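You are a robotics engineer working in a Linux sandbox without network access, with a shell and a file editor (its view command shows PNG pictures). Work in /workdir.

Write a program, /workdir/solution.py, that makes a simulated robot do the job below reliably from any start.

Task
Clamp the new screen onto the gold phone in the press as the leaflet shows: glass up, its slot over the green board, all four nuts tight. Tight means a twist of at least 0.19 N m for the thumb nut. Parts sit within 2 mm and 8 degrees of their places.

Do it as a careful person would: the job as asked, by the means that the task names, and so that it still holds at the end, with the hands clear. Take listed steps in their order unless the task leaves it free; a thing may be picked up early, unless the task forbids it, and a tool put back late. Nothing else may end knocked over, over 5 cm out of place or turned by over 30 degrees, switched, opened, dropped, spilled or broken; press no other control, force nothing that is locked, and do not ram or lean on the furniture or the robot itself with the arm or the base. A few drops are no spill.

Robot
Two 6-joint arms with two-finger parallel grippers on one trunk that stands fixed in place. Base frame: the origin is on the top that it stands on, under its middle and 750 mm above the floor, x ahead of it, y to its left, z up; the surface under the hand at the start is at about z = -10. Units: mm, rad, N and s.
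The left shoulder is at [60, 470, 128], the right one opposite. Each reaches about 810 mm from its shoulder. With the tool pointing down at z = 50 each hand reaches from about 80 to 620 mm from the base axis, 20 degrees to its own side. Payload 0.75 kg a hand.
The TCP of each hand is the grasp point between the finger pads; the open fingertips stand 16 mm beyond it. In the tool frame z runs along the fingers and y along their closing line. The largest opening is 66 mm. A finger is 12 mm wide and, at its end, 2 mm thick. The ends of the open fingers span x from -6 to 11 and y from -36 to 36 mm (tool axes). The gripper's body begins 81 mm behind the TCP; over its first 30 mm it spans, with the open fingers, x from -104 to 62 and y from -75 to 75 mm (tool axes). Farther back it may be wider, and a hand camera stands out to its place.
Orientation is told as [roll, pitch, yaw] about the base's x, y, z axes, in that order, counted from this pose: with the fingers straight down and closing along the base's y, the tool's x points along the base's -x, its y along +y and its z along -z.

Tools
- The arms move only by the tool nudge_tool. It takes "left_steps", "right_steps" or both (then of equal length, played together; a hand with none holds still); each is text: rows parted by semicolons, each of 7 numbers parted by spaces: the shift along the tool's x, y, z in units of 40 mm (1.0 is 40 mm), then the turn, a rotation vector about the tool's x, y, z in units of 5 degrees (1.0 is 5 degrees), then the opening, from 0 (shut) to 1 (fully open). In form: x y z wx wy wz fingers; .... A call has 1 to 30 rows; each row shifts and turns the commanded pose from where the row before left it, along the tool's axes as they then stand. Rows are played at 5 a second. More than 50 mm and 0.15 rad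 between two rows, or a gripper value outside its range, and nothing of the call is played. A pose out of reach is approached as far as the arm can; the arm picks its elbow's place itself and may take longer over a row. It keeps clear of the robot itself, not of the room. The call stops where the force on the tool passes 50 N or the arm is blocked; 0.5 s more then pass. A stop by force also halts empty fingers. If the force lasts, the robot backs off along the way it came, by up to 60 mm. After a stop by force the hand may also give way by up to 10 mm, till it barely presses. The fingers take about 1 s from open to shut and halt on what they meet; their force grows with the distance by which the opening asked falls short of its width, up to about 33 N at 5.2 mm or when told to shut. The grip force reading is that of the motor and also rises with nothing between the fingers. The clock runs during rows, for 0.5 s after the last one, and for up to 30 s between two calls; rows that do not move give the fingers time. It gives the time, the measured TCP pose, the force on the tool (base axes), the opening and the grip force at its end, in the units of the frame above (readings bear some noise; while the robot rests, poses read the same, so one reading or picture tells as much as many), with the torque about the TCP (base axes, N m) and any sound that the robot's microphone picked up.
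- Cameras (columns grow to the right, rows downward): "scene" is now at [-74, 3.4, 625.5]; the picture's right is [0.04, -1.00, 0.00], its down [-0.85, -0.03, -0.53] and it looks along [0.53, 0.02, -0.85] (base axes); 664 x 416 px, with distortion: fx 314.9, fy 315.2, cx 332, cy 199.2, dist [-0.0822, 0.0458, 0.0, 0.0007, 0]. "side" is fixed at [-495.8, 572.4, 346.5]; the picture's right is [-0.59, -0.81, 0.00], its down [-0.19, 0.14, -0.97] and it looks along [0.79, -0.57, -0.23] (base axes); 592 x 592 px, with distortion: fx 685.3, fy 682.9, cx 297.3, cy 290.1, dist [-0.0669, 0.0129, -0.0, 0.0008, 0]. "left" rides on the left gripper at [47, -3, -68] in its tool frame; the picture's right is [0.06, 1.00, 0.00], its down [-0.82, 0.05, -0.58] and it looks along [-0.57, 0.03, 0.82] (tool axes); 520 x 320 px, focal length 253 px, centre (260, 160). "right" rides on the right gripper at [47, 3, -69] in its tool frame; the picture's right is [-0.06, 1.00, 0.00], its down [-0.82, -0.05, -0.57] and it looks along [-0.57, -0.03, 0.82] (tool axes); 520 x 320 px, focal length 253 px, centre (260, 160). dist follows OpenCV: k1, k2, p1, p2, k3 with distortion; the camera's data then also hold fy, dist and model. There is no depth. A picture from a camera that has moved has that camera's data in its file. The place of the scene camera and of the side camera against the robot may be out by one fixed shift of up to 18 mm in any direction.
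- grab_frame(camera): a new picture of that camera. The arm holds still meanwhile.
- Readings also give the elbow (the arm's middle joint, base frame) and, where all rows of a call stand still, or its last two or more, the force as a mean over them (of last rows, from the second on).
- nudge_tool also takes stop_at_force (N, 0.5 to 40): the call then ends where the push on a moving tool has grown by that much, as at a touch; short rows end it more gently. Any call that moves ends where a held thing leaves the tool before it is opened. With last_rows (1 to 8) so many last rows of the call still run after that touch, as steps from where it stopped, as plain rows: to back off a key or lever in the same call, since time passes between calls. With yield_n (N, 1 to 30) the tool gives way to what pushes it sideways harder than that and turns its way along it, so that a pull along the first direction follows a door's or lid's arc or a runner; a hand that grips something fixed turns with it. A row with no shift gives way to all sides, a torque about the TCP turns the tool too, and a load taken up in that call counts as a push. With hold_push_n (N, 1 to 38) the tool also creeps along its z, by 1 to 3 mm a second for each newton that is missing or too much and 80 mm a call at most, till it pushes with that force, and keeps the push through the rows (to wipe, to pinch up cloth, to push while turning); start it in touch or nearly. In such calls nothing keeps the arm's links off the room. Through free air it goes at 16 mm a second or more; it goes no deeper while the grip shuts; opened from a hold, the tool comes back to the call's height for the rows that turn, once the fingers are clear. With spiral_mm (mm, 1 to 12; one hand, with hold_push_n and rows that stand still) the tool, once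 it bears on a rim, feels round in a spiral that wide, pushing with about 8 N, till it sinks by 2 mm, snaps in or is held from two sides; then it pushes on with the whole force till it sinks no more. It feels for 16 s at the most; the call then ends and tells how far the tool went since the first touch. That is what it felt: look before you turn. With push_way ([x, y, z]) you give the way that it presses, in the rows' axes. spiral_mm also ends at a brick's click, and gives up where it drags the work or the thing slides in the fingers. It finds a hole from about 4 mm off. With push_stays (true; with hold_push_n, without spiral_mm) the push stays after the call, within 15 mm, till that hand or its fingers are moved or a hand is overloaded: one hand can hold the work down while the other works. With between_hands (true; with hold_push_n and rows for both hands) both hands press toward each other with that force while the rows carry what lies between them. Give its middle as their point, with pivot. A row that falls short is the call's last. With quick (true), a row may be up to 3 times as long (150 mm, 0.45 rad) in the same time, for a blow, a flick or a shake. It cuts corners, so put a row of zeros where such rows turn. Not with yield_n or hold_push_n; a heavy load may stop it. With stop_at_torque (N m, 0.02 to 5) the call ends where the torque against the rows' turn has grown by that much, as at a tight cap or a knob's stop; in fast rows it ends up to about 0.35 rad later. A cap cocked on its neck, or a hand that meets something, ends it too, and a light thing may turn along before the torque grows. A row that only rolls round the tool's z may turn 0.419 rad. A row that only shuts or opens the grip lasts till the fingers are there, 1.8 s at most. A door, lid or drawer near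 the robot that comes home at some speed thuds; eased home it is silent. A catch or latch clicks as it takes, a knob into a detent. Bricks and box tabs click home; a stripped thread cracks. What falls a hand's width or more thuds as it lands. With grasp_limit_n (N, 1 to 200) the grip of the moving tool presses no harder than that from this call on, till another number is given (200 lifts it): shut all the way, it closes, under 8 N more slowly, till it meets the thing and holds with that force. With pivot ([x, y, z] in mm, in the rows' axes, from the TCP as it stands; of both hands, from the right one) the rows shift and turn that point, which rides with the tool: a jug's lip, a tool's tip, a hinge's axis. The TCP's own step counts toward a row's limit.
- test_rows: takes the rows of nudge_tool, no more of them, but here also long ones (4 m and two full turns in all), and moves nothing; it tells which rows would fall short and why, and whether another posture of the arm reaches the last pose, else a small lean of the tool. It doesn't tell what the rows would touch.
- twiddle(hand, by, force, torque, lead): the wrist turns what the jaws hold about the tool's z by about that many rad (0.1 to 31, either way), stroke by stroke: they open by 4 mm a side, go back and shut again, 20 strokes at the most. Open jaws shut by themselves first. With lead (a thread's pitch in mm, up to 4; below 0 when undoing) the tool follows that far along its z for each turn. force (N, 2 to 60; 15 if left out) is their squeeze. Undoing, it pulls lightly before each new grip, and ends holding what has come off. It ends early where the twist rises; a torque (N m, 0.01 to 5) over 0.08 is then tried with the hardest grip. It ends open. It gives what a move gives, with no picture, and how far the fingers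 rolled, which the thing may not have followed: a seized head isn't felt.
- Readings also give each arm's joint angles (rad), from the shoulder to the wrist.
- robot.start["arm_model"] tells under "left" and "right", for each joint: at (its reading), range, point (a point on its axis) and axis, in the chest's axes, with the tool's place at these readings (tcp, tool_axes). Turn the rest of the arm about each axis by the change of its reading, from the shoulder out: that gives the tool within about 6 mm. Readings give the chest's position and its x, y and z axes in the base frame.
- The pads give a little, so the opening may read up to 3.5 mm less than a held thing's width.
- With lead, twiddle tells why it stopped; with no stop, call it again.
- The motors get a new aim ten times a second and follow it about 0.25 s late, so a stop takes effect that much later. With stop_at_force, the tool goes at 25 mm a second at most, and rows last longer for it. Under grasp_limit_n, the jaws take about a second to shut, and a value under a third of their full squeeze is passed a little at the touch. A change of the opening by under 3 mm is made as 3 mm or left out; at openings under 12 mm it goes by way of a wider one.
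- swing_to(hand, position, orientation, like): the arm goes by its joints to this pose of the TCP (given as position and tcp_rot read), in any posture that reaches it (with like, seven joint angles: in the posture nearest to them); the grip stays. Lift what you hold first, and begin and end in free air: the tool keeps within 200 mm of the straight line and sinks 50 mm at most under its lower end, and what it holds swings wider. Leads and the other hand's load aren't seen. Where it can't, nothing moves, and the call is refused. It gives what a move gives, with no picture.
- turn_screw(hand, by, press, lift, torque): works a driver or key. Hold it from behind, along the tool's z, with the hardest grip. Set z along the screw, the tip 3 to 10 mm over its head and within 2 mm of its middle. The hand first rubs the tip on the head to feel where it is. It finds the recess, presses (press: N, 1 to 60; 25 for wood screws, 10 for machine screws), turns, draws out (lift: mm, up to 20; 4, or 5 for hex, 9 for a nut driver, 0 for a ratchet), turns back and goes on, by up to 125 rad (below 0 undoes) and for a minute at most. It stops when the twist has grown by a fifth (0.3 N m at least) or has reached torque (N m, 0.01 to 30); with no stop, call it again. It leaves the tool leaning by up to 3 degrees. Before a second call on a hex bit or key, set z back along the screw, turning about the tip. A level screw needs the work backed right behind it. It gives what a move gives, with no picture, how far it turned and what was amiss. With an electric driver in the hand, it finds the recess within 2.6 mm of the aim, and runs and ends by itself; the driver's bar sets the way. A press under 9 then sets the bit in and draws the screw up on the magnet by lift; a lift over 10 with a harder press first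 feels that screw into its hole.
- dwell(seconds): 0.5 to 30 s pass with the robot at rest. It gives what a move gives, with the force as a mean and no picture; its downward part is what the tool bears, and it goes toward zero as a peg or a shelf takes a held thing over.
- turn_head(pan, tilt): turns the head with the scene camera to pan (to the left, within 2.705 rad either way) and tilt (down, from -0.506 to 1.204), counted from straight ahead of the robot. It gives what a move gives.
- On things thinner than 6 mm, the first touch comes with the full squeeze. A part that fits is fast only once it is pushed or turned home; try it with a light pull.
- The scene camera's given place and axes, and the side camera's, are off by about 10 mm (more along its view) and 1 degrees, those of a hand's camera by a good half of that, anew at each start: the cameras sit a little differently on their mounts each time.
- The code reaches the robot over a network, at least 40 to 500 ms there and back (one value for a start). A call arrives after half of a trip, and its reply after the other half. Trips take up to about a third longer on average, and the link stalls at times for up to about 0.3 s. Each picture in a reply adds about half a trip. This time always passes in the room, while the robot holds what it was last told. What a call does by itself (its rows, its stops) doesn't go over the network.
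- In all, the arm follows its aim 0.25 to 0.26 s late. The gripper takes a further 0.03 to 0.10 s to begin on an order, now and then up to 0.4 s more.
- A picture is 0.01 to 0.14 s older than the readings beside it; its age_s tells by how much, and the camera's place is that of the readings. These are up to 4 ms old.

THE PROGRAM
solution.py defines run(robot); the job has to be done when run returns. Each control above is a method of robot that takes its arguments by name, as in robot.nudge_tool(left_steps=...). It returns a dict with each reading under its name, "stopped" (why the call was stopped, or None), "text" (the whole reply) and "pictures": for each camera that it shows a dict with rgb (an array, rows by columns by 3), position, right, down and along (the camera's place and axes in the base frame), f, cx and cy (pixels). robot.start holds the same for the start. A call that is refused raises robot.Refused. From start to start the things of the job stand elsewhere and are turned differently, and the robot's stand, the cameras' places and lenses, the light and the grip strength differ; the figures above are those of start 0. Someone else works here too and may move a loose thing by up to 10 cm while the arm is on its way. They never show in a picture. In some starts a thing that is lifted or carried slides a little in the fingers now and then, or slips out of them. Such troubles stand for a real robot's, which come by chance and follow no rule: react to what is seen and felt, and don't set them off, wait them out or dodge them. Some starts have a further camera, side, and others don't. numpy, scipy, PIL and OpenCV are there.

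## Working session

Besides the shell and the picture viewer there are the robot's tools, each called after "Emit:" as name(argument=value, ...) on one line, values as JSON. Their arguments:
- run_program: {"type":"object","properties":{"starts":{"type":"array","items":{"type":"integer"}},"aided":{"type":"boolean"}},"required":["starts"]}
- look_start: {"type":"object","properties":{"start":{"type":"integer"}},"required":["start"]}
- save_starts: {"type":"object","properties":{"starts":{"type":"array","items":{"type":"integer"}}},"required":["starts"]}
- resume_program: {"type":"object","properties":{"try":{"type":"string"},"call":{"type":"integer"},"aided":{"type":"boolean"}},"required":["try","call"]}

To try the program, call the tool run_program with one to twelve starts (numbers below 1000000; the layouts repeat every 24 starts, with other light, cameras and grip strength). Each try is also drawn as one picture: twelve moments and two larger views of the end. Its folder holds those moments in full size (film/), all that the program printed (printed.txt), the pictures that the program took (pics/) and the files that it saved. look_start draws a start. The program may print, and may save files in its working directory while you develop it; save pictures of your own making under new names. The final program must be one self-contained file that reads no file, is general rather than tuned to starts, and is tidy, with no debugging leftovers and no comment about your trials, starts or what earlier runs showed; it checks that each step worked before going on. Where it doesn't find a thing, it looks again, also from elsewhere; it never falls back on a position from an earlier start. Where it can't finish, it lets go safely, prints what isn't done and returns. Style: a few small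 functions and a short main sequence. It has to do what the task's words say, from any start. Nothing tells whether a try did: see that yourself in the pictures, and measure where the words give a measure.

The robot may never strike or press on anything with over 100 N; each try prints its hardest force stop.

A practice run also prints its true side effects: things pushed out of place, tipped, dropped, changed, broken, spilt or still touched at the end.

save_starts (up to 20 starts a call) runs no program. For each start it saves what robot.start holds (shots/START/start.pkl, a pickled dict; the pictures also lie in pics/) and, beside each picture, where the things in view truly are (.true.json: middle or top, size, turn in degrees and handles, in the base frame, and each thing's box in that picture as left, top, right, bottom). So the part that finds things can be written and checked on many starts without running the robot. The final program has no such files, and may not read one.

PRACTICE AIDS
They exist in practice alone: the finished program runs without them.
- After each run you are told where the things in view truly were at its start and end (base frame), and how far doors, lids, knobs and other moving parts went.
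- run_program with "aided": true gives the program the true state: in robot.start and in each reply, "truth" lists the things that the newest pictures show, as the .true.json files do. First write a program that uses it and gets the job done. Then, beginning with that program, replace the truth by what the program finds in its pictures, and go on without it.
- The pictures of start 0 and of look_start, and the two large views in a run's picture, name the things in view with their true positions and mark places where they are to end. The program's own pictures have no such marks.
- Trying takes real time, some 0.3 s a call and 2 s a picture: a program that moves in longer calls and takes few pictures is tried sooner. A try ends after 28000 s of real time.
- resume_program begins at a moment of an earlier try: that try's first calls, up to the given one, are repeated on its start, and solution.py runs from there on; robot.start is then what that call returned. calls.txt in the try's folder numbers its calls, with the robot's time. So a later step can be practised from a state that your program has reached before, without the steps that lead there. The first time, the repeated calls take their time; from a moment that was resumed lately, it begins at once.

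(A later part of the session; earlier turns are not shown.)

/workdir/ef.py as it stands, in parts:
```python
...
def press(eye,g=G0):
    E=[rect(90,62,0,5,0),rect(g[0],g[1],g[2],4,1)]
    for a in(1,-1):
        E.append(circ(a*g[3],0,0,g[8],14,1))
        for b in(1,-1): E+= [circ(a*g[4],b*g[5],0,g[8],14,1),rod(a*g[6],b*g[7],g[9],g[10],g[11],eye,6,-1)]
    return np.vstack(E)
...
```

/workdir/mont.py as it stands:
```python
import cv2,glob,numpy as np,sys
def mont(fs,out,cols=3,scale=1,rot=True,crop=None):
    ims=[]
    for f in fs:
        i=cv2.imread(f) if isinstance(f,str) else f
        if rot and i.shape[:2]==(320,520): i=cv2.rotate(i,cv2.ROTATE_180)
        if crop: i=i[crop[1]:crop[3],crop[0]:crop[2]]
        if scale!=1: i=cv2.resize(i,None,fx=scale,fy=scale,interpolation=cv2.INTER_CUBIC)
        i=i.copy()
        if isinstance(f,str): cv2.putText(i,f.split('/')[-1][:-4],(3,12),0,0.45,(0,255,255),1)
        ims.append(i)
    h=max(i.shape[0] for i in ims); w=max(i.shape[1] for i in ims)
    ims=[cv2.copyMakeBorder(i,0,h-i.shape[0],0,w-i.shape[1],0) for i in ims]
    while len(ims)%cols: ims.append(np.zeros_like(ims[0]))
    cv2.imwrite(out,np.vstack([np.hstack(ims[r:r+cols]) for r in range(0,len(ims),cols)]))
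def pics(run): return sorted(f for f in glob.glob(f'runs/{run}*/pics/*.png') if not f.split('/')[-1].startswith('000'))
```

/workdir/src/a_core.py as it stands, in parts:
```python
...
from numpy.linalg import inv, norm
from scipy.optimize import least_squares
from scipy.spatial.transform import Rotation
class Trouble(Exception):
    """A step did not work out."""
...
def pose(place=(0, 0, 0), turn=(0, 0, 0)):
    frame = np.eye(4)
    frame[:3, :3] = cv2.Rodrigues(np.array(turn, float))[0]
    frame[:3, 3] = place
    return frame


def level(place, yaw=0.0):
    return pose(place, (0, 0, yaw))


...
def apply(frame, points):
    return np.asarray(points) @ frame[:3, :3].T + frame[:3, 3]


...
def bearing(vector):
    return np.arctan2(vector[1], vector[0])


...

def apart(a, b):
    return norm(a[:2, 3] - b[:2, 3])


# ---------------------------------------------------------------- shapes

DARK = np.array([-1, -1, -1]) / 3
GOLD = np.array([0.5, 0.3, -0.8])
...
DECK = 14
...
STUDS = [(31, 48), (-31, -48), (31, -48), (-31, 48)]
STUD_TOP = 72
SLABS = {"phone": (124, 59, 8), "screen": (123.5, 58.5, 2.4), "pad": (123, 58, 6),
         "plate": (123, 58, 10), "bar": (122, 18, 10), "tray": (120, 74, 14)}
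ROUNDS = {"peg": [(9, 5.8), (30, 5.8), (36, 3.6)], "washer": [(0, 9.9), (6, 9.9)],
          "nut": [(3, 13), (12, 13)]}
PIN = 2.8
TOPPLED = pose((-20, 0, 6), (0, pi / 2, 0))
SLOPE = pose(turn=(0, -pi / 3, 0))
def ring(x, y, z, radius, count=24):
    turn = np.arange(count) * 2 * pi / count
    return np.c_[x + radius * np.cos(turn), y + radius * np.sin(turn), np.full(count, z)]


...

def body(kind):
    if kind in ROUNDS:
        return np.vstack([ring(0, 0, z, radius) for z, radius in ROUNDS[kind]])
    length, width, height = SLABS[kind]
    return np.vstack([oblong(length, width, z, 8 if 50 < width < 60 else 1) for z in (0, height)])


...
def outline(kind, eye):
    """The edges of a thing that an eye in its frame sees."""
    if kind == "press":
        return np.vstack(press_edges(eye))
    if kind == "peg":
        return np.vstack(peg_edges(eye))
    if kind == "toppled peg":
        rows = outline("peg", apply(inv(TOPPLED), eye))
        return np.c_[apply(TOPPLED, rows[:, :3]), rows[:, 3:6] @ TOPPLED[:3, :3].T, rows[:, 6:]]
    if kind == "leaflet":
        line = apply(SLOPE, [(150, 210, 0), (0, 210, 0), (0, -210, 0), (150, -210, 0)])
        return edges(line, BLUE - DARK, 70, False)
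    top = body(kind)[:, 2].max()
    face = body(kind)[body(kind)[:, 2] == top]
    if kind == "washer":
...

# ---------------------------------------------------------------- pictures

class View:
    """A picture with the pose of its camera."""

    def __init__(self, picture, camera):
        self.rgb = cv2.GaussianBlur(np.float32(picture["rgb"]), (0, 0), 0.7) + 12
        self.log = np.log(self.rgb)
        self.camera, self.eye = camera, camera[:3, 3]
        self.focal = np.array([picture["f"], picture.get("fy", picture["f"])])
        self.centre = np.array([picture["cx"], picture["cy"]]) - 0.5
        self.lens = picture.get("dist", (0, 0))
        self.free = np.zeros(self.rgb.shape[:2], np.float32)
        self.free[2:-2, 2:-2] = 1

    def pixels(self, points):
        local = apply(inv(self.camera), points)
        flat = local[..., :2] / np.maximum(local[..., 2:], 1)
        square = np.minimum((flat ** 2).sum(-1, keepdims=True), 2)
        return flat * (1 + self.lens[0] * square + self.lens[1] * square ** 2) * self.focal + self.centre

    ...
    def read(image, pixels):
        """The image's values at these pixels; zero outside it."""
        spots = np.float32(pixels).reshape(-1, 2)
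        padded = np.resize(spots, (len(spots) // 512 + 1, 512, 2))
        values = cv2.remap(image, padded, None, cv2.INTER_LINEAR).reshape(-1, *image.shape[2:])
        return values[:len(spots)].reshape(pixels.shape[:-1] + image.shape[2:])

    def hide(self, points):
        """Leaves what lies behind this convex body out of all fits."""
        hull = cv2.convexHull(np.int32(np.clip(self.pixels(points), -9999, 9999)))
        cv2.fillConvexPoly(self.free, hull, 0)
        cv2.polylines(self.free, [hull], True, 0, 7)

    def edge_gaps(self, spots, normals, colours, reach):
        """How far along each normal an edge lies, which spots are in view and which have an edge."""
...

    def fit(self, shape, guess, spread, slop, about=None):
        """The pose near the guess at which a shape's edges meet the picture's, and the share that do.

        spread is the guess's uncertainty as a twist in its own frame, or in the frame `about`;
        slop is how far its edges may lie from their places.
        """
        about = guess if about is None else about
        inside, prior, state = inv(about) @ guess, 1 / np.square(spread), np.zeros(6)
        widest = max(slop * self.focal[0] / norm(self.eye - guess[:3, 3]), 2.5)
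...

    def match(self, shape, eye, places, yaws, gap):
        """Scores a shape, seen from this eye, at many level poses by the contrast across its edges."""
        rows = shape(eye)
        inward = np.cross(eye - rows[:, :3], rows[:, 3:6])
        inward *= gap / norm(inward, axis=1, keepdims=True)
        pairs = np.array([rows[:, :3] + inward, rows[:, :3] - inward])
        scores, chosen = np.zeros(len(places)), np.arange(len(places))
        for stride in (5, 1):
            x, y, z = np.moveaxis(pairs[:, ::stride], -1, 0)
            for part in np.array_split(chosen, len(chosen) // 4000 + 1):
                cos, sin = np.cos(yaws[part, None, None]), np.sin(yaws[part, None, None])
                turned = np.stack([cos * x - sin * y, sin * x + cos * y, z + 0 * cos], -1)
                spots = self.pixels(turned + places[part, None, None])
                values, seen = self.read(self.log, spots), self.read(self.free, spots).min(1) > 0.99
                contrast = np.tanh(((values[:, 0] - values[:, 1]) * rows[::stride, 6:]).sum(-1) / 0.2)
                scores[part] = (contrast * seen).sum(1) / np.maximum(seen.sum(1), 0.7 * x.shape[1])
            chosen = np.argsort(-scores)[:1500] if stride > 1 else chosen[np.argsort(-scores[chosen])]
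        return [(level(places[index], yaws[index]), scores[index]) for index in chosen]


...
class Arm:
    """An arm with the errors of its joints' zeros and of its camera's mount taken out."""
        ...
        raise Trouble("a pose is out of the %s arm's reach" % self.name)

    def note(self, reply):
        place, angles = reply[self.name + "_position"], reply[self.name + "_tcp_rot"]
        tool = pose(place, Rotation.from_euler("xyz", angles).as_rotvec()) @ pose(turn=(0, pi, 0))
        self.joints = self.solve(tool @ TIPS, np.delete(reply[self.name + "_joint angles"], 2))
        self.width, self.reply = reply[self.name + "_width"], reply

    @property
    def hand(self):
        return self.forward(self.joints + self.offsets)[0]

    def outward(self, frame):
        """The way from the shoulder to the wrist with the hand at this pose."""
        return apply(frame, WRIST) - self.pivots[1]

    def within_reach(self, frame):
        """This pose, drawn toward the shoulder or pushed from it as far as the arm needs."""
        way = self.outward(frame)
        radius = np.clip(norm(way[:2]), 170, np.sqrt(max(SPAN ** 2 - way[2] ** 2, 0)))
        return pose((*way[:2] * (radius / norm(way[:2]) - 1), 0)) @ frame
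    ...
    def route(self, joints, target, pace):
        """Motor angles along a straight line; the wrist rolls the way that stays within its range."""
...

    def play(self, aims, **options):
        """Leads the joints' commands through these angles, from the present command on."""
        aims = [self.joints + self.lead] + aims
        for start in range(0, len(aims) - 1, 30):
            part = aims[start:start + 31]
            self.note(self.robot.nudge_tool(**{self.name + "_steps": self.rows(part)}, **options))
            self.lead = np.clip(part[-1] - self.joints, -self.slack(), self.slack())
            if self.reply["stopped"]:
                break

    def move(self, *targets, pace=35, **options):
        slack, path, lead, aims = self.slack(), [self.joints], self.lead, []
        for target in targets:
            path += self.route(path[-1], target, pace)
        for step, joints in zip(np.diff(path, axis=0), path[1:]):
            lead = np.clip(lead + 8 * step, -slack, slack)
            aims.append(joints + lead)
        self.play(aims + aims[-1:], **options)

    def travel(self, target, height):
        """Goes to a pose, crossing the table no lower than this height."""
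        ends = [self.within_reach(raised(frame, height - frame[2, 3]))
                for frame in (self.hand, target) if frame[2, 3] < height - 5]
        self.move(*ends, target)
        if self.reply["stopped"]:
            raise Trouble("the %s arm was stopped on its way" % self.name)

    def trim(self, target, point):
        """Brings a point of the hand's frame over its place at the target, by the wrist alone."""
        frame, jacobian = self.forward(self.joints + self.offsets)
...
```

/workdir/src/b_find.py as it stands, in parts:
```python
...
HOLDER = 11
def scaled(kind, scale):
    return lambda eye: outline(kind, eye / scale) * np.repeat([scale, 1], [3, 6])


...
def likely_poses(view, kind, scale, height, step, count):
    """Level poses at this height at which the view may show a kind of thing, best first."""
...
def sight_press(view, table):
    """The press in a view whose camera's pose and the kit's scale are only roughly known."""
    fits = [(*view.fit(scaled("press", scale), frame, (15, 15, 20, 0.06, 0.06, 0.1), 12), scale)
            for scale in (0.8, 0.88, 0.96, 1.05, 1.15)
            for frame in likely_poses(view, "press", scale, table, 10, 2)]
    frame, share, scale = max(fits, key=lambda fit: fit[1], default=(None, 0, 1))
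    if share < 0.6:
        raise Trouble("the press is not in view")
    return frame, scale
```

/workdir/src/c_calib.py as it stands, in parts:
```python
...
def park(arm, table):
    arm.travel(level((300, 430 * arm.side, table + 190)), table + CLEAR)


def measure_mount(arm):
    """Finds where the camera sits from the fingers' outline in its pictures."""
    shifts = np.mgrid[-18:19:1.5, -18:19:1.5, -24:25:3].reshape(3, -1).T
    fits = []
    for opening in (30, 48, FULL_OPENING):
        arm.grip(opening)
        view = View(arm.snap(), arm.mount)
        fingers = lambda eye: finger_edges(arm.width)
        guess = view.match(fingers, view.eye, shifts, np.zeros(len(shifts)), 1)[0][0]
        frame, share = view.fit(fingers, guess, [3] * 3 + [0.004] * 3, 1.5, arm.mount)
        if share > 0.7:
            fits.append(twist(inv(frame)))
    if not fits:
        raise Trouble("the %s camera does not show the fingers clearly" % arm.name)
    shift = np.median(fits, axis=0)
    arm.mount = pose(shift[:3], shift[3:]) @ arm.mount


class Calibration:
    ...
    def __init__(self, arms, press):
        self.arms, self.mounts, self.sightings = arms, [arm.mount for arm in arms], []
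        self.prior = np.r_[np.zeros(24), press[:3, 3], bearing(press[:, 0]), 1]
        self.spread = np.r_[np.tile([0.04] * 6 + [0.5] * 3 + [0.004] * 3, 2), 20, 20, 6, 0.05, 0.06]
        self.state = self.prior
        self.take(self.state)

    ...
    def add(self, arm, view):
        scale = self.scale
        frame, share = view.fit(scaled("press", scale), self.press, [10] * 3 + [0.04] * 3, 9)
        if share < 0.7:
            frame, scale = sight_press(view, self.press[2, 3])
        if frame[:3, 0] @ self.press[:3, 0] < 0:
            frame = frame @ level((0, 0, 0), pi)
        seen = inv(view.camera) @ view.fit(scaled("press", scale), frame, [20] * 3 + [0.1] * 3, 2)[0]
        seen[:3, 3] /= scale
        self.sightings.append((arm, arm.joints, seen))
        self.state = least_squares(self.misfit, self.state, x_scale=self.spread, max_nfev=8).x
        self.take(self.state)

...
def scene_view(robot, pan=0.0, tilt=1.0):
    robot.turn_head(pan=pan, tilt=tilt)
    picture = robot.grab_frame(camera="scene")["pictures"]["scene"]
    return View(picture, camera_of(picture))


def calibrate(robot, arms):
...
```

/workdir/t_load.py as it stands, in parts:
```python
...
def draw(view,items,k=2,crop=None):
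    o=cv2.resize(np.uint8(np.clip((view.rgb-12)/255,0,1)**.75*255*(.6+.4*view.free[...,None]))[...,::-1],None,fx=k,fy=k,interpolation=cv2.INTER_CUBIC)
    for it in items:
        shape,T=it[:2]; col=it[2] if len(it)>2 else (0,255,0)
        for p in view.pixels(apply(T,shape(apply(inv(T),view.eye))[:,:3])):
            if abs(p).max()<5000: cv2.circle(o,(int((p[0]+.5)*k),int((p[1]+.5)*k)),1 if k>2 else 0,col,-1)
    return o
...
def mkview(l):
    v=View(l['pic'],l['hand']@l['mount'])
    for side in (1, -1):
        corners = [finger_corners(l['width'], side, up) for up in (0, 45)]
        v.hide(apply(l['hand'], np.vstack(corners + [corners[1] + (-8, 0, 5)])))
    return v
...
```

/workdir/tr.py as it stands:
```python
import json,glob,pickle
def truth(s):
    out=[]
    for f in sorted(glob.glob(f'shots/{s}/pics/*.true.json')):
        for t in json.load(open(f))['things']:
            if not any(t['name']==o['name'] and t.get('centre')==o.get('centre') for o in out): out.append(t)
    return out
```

```bash
cd /workdir && python - <<'E'
s=open('/workdir/src/a_core.py').read()
a=s.index('    def fit(self, shape'); b=s.index('    def match(self')
s=s[:a]+'''    def fit(self, shape, guess, doubt, slop, about=None):
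        """The pose near the guess at which a shape's edges meet the picture's.

        doubt is the guess's covariance as a twist in its own frame, or in the frame `about`; slop is
        how far its edges may lie from their places. Also gives the share of the edges in view that
        are met, and the doubt that is left.
        """
        about = guess if about is None else about
        inside, prior, state = inv(about) @ guess, block_diag(inv(doubt), EDGE_BIAS ** -2), np.zeros(7)
        widest = max(slop * self.focal[0] / norm(self.eye - guess[:3, 3]), 2.5)

        def placed(x):
            return about @ pose(x[:3], x[3:6]) @ inside

        for reach in [*np.geomspace(widest, 2, 2 + int(2.5 * np.log(widest / 2))), 2]:
            rows = shape(apply(inv(placed(state)), self.eye))
            spots = self.pixels(apply(placed(state), rows[:, :3]))
            along = self.pixels(apply(placed(state), rows[:, :3] + 0.1 * rows[:, 3:6])) - spots
            normals = along[:, ::-1] * (-1, 1) / (norm(along, axis=1, keepdims=True) + 1e-9)
            gaps, seen, found = self.edge_gaps(spots + state[6] * normals, normals, rows[:, 6:], reach)
            moved = [self.pixels(apply(placed(state + step), rows[:, :3])) for step in np.eye(7)[:6] * 1e-4]
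            slopes = np.c_[((moved - spots) * normals).sum(-1).T * 1e4, np.ones(len(rows))]
            step = np.zeros(7)
            for _ in range(8):
                weights = found / (1 + ((gaps - slopes @ step) * 4 / reach) ** 2)
                weights *= 4 * min(1, 30 / (weights.sum() + 1))
                left = inv(slopes.T * weights @ slopes + prior)
                step = left @ (slopes.T * weights @ gaps - prior @ state)
            state += step
        met = found & (abs(gaps - slopes @ step) < 0.9)
        return placed(state), met.sum() / max(seen.sum(), 0.3 * len(rows)), left[:6, :6]

'''+s[b:]
s=s.replace('from scipy.optimize','from scipy.linalg import block_diag\nfrom scipy.optimize')
s=s.replace('''class View:''','''EDGE_BIAS = 0.25


class View:''').replace('''-------- pictures

EDGE''','''-------- pictures

EDGE''')
s=s.replace('''def apart(a, b):
    return norm(a[:2, 3] - b[:2, 3])
''','''def apart(a, b):
    return norm(a[:2, 3] - b[:2, 3])


def spread(*deviations):
    return np.diag(np.square(deviations))
''')
a=s.index('    def play(self'); b=s.index('    def travel(self')
s=s[:a]+'''    def play(self, aims, **options):
        """Leads the joints' commands through these angles, from the present command on."""
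        aims = [self.joints + self.lead] + aims
        for start in range(0, len(aims) - 1, 30):
            part = aims[start:start + 31]
            self.note(self.robot.nudge_tool(**{self.name + "_steps": self.rows(part)}, **options))
            self.lead = np.zeros(6) if self.reply["stopped"] else part[-1] - self.joints
            if self.reply["stopped"]:
                break

    def push(self, *targets, pace=35, **options):
        """Moves along straight lines, on which the hand may meet something."""
        slack, path, lead, aims = self.slack(), [self.joints], self.lead, []
        for target in targets:
            path += self.route(path[-1], target, pace)
        for step, joints in zip(np.diff(path, axis=0), path[1:]):
            lead = np.clip(lead + 8 * step, -slack, slack)
            aims.append(joints + lead)
        self.play(aims + aims[-1:], **options)
        return lead

    def move(self, *targets, pace=35):
        """Moves through free air, where nothing but friction keeps the joints from their commands."""
        lead = self.push(*targets, pace=pace)
        self.lead = np.clip((lead + self.lead) / 2, -self.slack(), self.slack())
        if self.reply["stopped"]:
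            raise Trouble("the %s arm was stopped: %s" % (self.name, self.reply["stopped"]))

'''+s[b:]
s=s.replace('''        self.move(*ends, target)
        if self.reply["stopped"]:
            raise Trouble("the %s arm was stopped on its way" % self.name)
''','''        self.move(*ends, target)
''')
open('/workdir/src/a_core.py','w').write(s)
s=open('/workdir/src/b_find.py').read()
s=s.replace('''(*view.fit(scaled("press", scale), frame, (15, 15, 20, 0.06, 0.06, 0.1), 12), scale)''','''(*view.fit(scaled("press", scale), frame, spread(15, 15, 20, 0.06, 0.06, 0.1), 12)[:2], scale)''')
open('/workdir/src/b_find.py','w').write(s)
s=open('/workdir/src/c_calib.py').read()
s=s.replace('frame, share = view.fit(fingers, guess, [3] * 3 + [0.004] * 3, 1.5, arm.mount)','frame, share, _ = view.fit(fingers, guess, spread(3, 3, 3, 0.004, 0.004, 0.004), 1.5, arm.mount)')
s=s.replace('''        scale = self.scale
        frame, share = view.fit(scaled("press", scale), self.press, [10] * 3 + [0.04] * 3, 9)''','''        scale, doubt = self.scale, spread(10, 10, 10, 0.04, 0.04, 0.04)
        frame, share, _ = view.fit(scaled("press", scale), self.press, doubt, 9)''')
s=s.replace('frame, [20] * 3 + [0.1] * 3, 2)[0]','frame, 4 * doubt, 2)[0]')
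s=s.replace('self.spread','self.leeway')
open('/workdir/src/c_calib.py','w').write(s)
E
cat > src/d_world.py <<'E'


# ---------------------------------------------------------------- the bench

KINDS = ["phone", "screen", "pad", "bar", "tray", "plate", "nut", "peg", "toppled peg", "washer"]
SWEEP = {"right": [(x, y) for y in (-470, -260, -50) for x in (110, 250, 390)[::1 if y != -260 else -1]],
         "left": [(x, y) for y in (310, 130) for x in (110, 250, 390)[::1 if y != 130 else -1]]}


class Thing:
    """A thing's pose, and the doubt about it."""

    def __init__(self, kind, scale, frame, quality=1.0):
        self.kind, self.scale, self.frame, self.quality = kind, scale, frame, quality
        self.forget()

    def forget(self):
        self.doubt = spread(4, 4, 4 if "peg" in self.kind else 1.5, 0.003, 0.003, 0.06)

    def refit(self, view, slop):
        doubt = self.doubt + spread(0.3, 0.3, 0.3, 0.002, 0.002, 0.003)
        frame, share, doubt = view.fit(scaled(self.kind, self.scale), self.frame, doubt, slop)
        if share > 0.55:
            self.frame, self.doubt = frame, doubt
        return share > 0.55

    def points(self):
        return apply(self.frame, body(self.kind) * self.scale)

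    def solid(self):
        low, high = (bound(body(self.kind) * self.scale, axis=0) for bound in (np.min, np.max))
        return solid(self.frame, low, high, high[0] if self.kind in ROUNDS else 0)


def solid(frame, low, high, rounding=0.0):
    """An obstacle: a box between two corners in a frame, its upright edges rounded."""
    half = np.subtract(high, low) / 2 - (rounding, rounding, 0)
    return inv(frame @ pose(np.add(low, high) / 2)), half, rounding


def post(frame, x, y, radius, height):
    return solid(frame, (x - radius, y - radius, 0), (x + radius, y + radius, height), radius)


def clearance(points, solids):
    frames, halves, roundings = (np.array(column) for column in zip(*solids))
    beyond = abs(points @ frames[:, :3, :3].transpose(0, 2, 1) + frames[:, None, :3, 3]) - halves[:, None]
    aside = norm(np.maximum(beyond[..., :2], 0), axis=-1) - roundings[:, None]
    return np.maximum(aside, beyond[..., 2]).min()


class Bench:
    """The robot, and what it knows of the press and of the loose things around it."""

    def __init__(self, robot):
        self.robot, self.arms = robot, [Arm(robot, "right"), Arm(robot, "left")]
        for arm in self.arms:
            park(arm, -5)
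            measure_mount(arm)
        fit = calibrate(robot, self.arms)
        self.scale, self.table, self.active = fit.scale, fit.press[2, 3], None
        self.press = Thing("press", fit.scale, fit.press)
        self.loose, self.fitted = [], []
        self.leaflet = self.find_leaflet()

    def find_leaflet(self):
        view = scene_view(self.robot)
        frame = view.fit(scaled("press", self.scale), self.press.frame,
                         spread(10, 10, 14, 0.015, 0.015, 0.015), 25, view.camera)[0]
        view.camera = self.press.frame @ inv(frame) @ view.camera
        for guess in likely_poses(view, "leaflet", 1, self.table, 12, 1):
            return view.fit(scaled("leaflet", 1), guess, spread(10, 10, 0.1, 0.001, 0.001, 0.05), 10)[0]
        raise Trouble("the leaflet is not in view")

    def use(self, arm):
        """Clears the table's middle of the other arm."""
        if self.active not in (None, arm):
            park(self.active, self.table)
        self.active = arm

    def placed(self):
        return [Thing(kind, self.scale, self.press.frame @ seat) for kind, seat in self.fitted]

    def solids(self, without=None):
        table, size = level((0, 0, self.table)), self.scale
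        found = [post(table, 0, 0, 64, 15), post(table, 0, 0, 50, 105), post(table, 0, 0, 32, 600),
                 solid(self.leaflet @ SLOPE, (0, -230, -150), (330, 230, 0)),
                 solid(self.press.frame, (-90 * size, -62 * size, 0), (90 * size, 62 * size, DECK * size))]
        for y in (-470, 470):
            found += [solid(table, (-200, y - 110, 0), (165, y + 110, 25)), post(table, 60, y, 80, 170)]
        found += [post(self.press.frame, x * size, y * size, 4.3, STUD_TOP * size) for x, y in STUDS]
        things = self.loose + [thing for thing in self.placed() if thing.kind == "peg"]
        return found + [thing.solid() for thing in things if thing is not without]

    def sightings(self, view):
        """The loose things that a view shows; each claims its part of the picture."""
        view.hide(apply(self.leaflet @ SLOPE, [(x, y, 0) for x in (5, 220) for y in (-220, 220)]))
        found = []
        for kind in KINDS:
            shape, step = scaled(kind, self.scale), 5 if kind in SLABS else 2
            height = self.table + HOLDER * (kind == "screen")
            for guess in likely_poses(view, kind, self.scale, height, step, 3 if kind in SLABS else 8):
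                thing = Thing(kind, self.scale, guess)
                if thing.refit(view, step) and clearance(thing.points().mean(0)[None], self.solids()[:9]) > 0:
                    frame = thing.frame
                    thing.quality = view.match(shape, apply(inv(frame), view.eye), frame[None, :3, 3],
                                               bearing(frame[:, :1]), 2)[0][1]
                    found.append(thing)
        return found

    def update(self, view):
        pass
E
sed -i 's/self.camera, self.eye = camera, camera\[:3, 3\]/self.camera = camera/' src/a_core.py
python - <<'E'
s=open('/workdir/src/a_core.py').read()
s=s.replace('''    def pixels(self, points):''','''    @property
    def eye(self):
        return self.camera[:3, 3]

    def pixels(self, points):''')
s=s.replace('''def body(kind):
    if kind in ROUNDS:''','''def body(kind):
    if kind == "toppled peg":
        return apply(TOPPLED, np.vstack([body("peg"), ring(0, 0, 0, PIN)]))
    if kind in ROUNDS:''')
open('/workdir/src/a_core.py','w').write(s)
E
cat > t17.py <<'E'
from t_load import *
from tr import truth
import sys
def fake(st,run='011'):
    D=pickle.load(open(f'runs/{run}_start{st}/log.pkl','rb'))
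    b=Bench.__new__(Bench); b.scale=D['scale']; b.table=D['press'][2,3]; b.press=Thing('press',b.scale,D['press']); b.loose=[];b.fitted=[]
    class R:
        start=pickle.load(open(f'shots/{st%24}/start.pkl','rb'))
        def turn_head(s,**k): pass
        def grab_frame(s,camera): return {'pictures':{'scene':D['scene']}}
    b.robot=R(); b.arms=[Arm(b.robot,'right'),Arm(b.robot,'left')]; b.leaflet=b.find_leaflet(); return b,D
if __name__=='__main__':
  out={}
  for st in(14,17,20,2,7):
    b,D=fake(st); out[st]=[b.sightings(mkview(l)) for l in D['log']]
    out[st]=[[(t.kind,t.frame,t.quality) for t in f] for f in out[st]]
  pickle.dump(out,open('t17.pkl','wb'))
E
time python t17.py; cat > t18.py <<'E'
from t17 import *
O=pickle.load(open('t17.pkl','rb'))
ims=[]
for st in O:
    b,D=fake(st); A=sorted([(q,k,F,i) for i,f in enumerate(O[st]) for k,F,q in f if k in('nut','washer','peg','toppled peg')],key=lambda x:-x[0])
    keep=[]
    for q,k,F,i in A:
        m=[x for x in keep if x[1]==k and apart(x[2],F)<14]
        if m: m[0][4].append(q)
        elif q>.55: keep.append([q,k,F,i,[q]])
    for k in('peg','toppled peg','washer','nut'):
      for q,_,F,i,qs in [x for x in keep if x[1]==k][{'peg':5,'washer':3,'nut':3}.get(k,0):][:{'toppled peg':2}.get(k,3)]:
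        v=mkview(D['log'][i]); o=draw(v,[(scaled(k,b.scale),F)],3); c=(v.pixels(Thing(k,b.scale,F).points().mean(0))*3).astype(int)
        o=cv2.copyMakeBorder(o,80,80,80,80,0)[c[1]:c[1]+160,c[0]:c[0]+160].copy()
        cv2.putText(o,'%d %s %.2f n%d'%(st,k[:4],q,len(qs)),(2,12),0,.45,(255,255,255),1); ims.append(o)
    print(st,[(k,round(float(q),2),F[:2,3].round().tolist()) for q,k,F in sorted([(q,k,F) for f in O[st] for k,F,q in f if k in SLABS and q>.66],key=lambda x:-x[0]) if k in('phone','plate','tray')])
mont(ims,'v/a.png',11,rot=False)
E
python t18.py | cut -c1-900
```

```text
14 [('plate', 0.99, [298.0, -377.0]), ('plate', 0.99, [298.0, -375.0]), ('plate', 0.98, [449.0, -397.0]), ('tray', 0.98, [242.0, 96.0]), ('plate', 0.98, [449.0, -397.0]), ('tray', 0.98, [242.0, 97.0]), ('plate', 0.98, [300.0, -377.0]), ('plate', 0.97, [449.0, -397.0]), ('plate', 0.96, [448.0, -397.0]), ('tray', 0.93, [241.0, 97.0]), ('plate', 0.86, [293.0, -271.0]), ('plate', 0.85, [448.0, -396.0]), ('plate', 0.82, [299.0, -375.0]), ('plate', 0.7, [276.0, -277.0]), ('tray', 0.68, [246.0, 57.0])]
17 [('plate', 1.0, [287.0, -280.0]), ('plate', 1.0, [285.0, -279.0]), ('plate', 0.99, [445.0, -460.0]), ('plate', 0.99, [446.0, -461.0]), ('tray', 0.99, [269.0, 156.0]), ('tray', 0.99, [270.0, 156.0]), ('plate', 0.99, [286.0, -278.0]), ('plate', 0.99, [284.0, -276.0]), ('tray', 0.98, [271.0, 156.0]), ('plate', 0.98, [445.0, -459.0]), ('plate', 0.97, [446.0, -458.0]), ('phone', 0.97, [138.0, -210.0]), ('tray', 0.96, [270.0, 155.0]), ('phone', 0.94, [140.0, -209.0]), ('plate', 0.9, [139.0, -208.0]), ('plate', 0.78, [277.0, -283.0]), ('plate', 0.72, [262.0, -282.0]), ('tray', 0.71, [272.0, 201.0]), ('plate', 0.68, [307.0, -275.0]), ('plate', 0.66, [265.0, -285.0])]
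20 [('plate', 0.99, [370.0, -211.0]), ('plate', 0.99, [372.0, -208.0]), ('plate', 0.98, [581.0, -291.0]), ('plate', 0.97, [373.0, -209.0]), ('plate', 0.97, [581.0, -292.0]), ('tray', 0.96, [244.0, 215.0]), ('tray', 0.96, [243.0, 216.0]), ('tray', 0.93, [243.0, 216.0]), ('plate', 0.91, [371.0, -208.0]), ('phone', 0.86, [355.0, -116.0]), ('phone', 0.76, [355.0, -116.0])]
2 [('plate', 0.99, [492.0, -311.0]), ('plate', 0.99, [233.0, -244.0]), ('plate', 0.98, [232.0, -241.0]), ('tray', 0.97, [226.0, 229.0]), ('plate', 0.97, [492.0, -310.0]), ('tray', 0.88, [226.0, 229.0]), ('plate', 0.87, [231.0, -242.0]), ('plate', 0.83, [229.0, -240.0]), ('plate', 0.8, [175.0, -128.0]), ('tray', 0.74, [226.0, 229.0])]
7 [('plate', 0.98, [520.0, -492.0]), ('plate', 0.98, [210.0, -329.0]), ('tray', 0.98, [241.0, 117.0]), ('plate', 0.97, [210.0, -326.0]), ('tray', 0.97, [241.0, 118.0]), ('plate', 0.95, [520.0, -492.0]), ('plate', 0.93, [521.0, -491.0]), ('tray', 0.89, [241.0, 118.0]), ('plate', 0.74, [209.0, -329.0]), ('tray', 0.72, [241.0, 116.0])]
real	1m48.540s
user	1m48.001s
sys	0m7.150s
```

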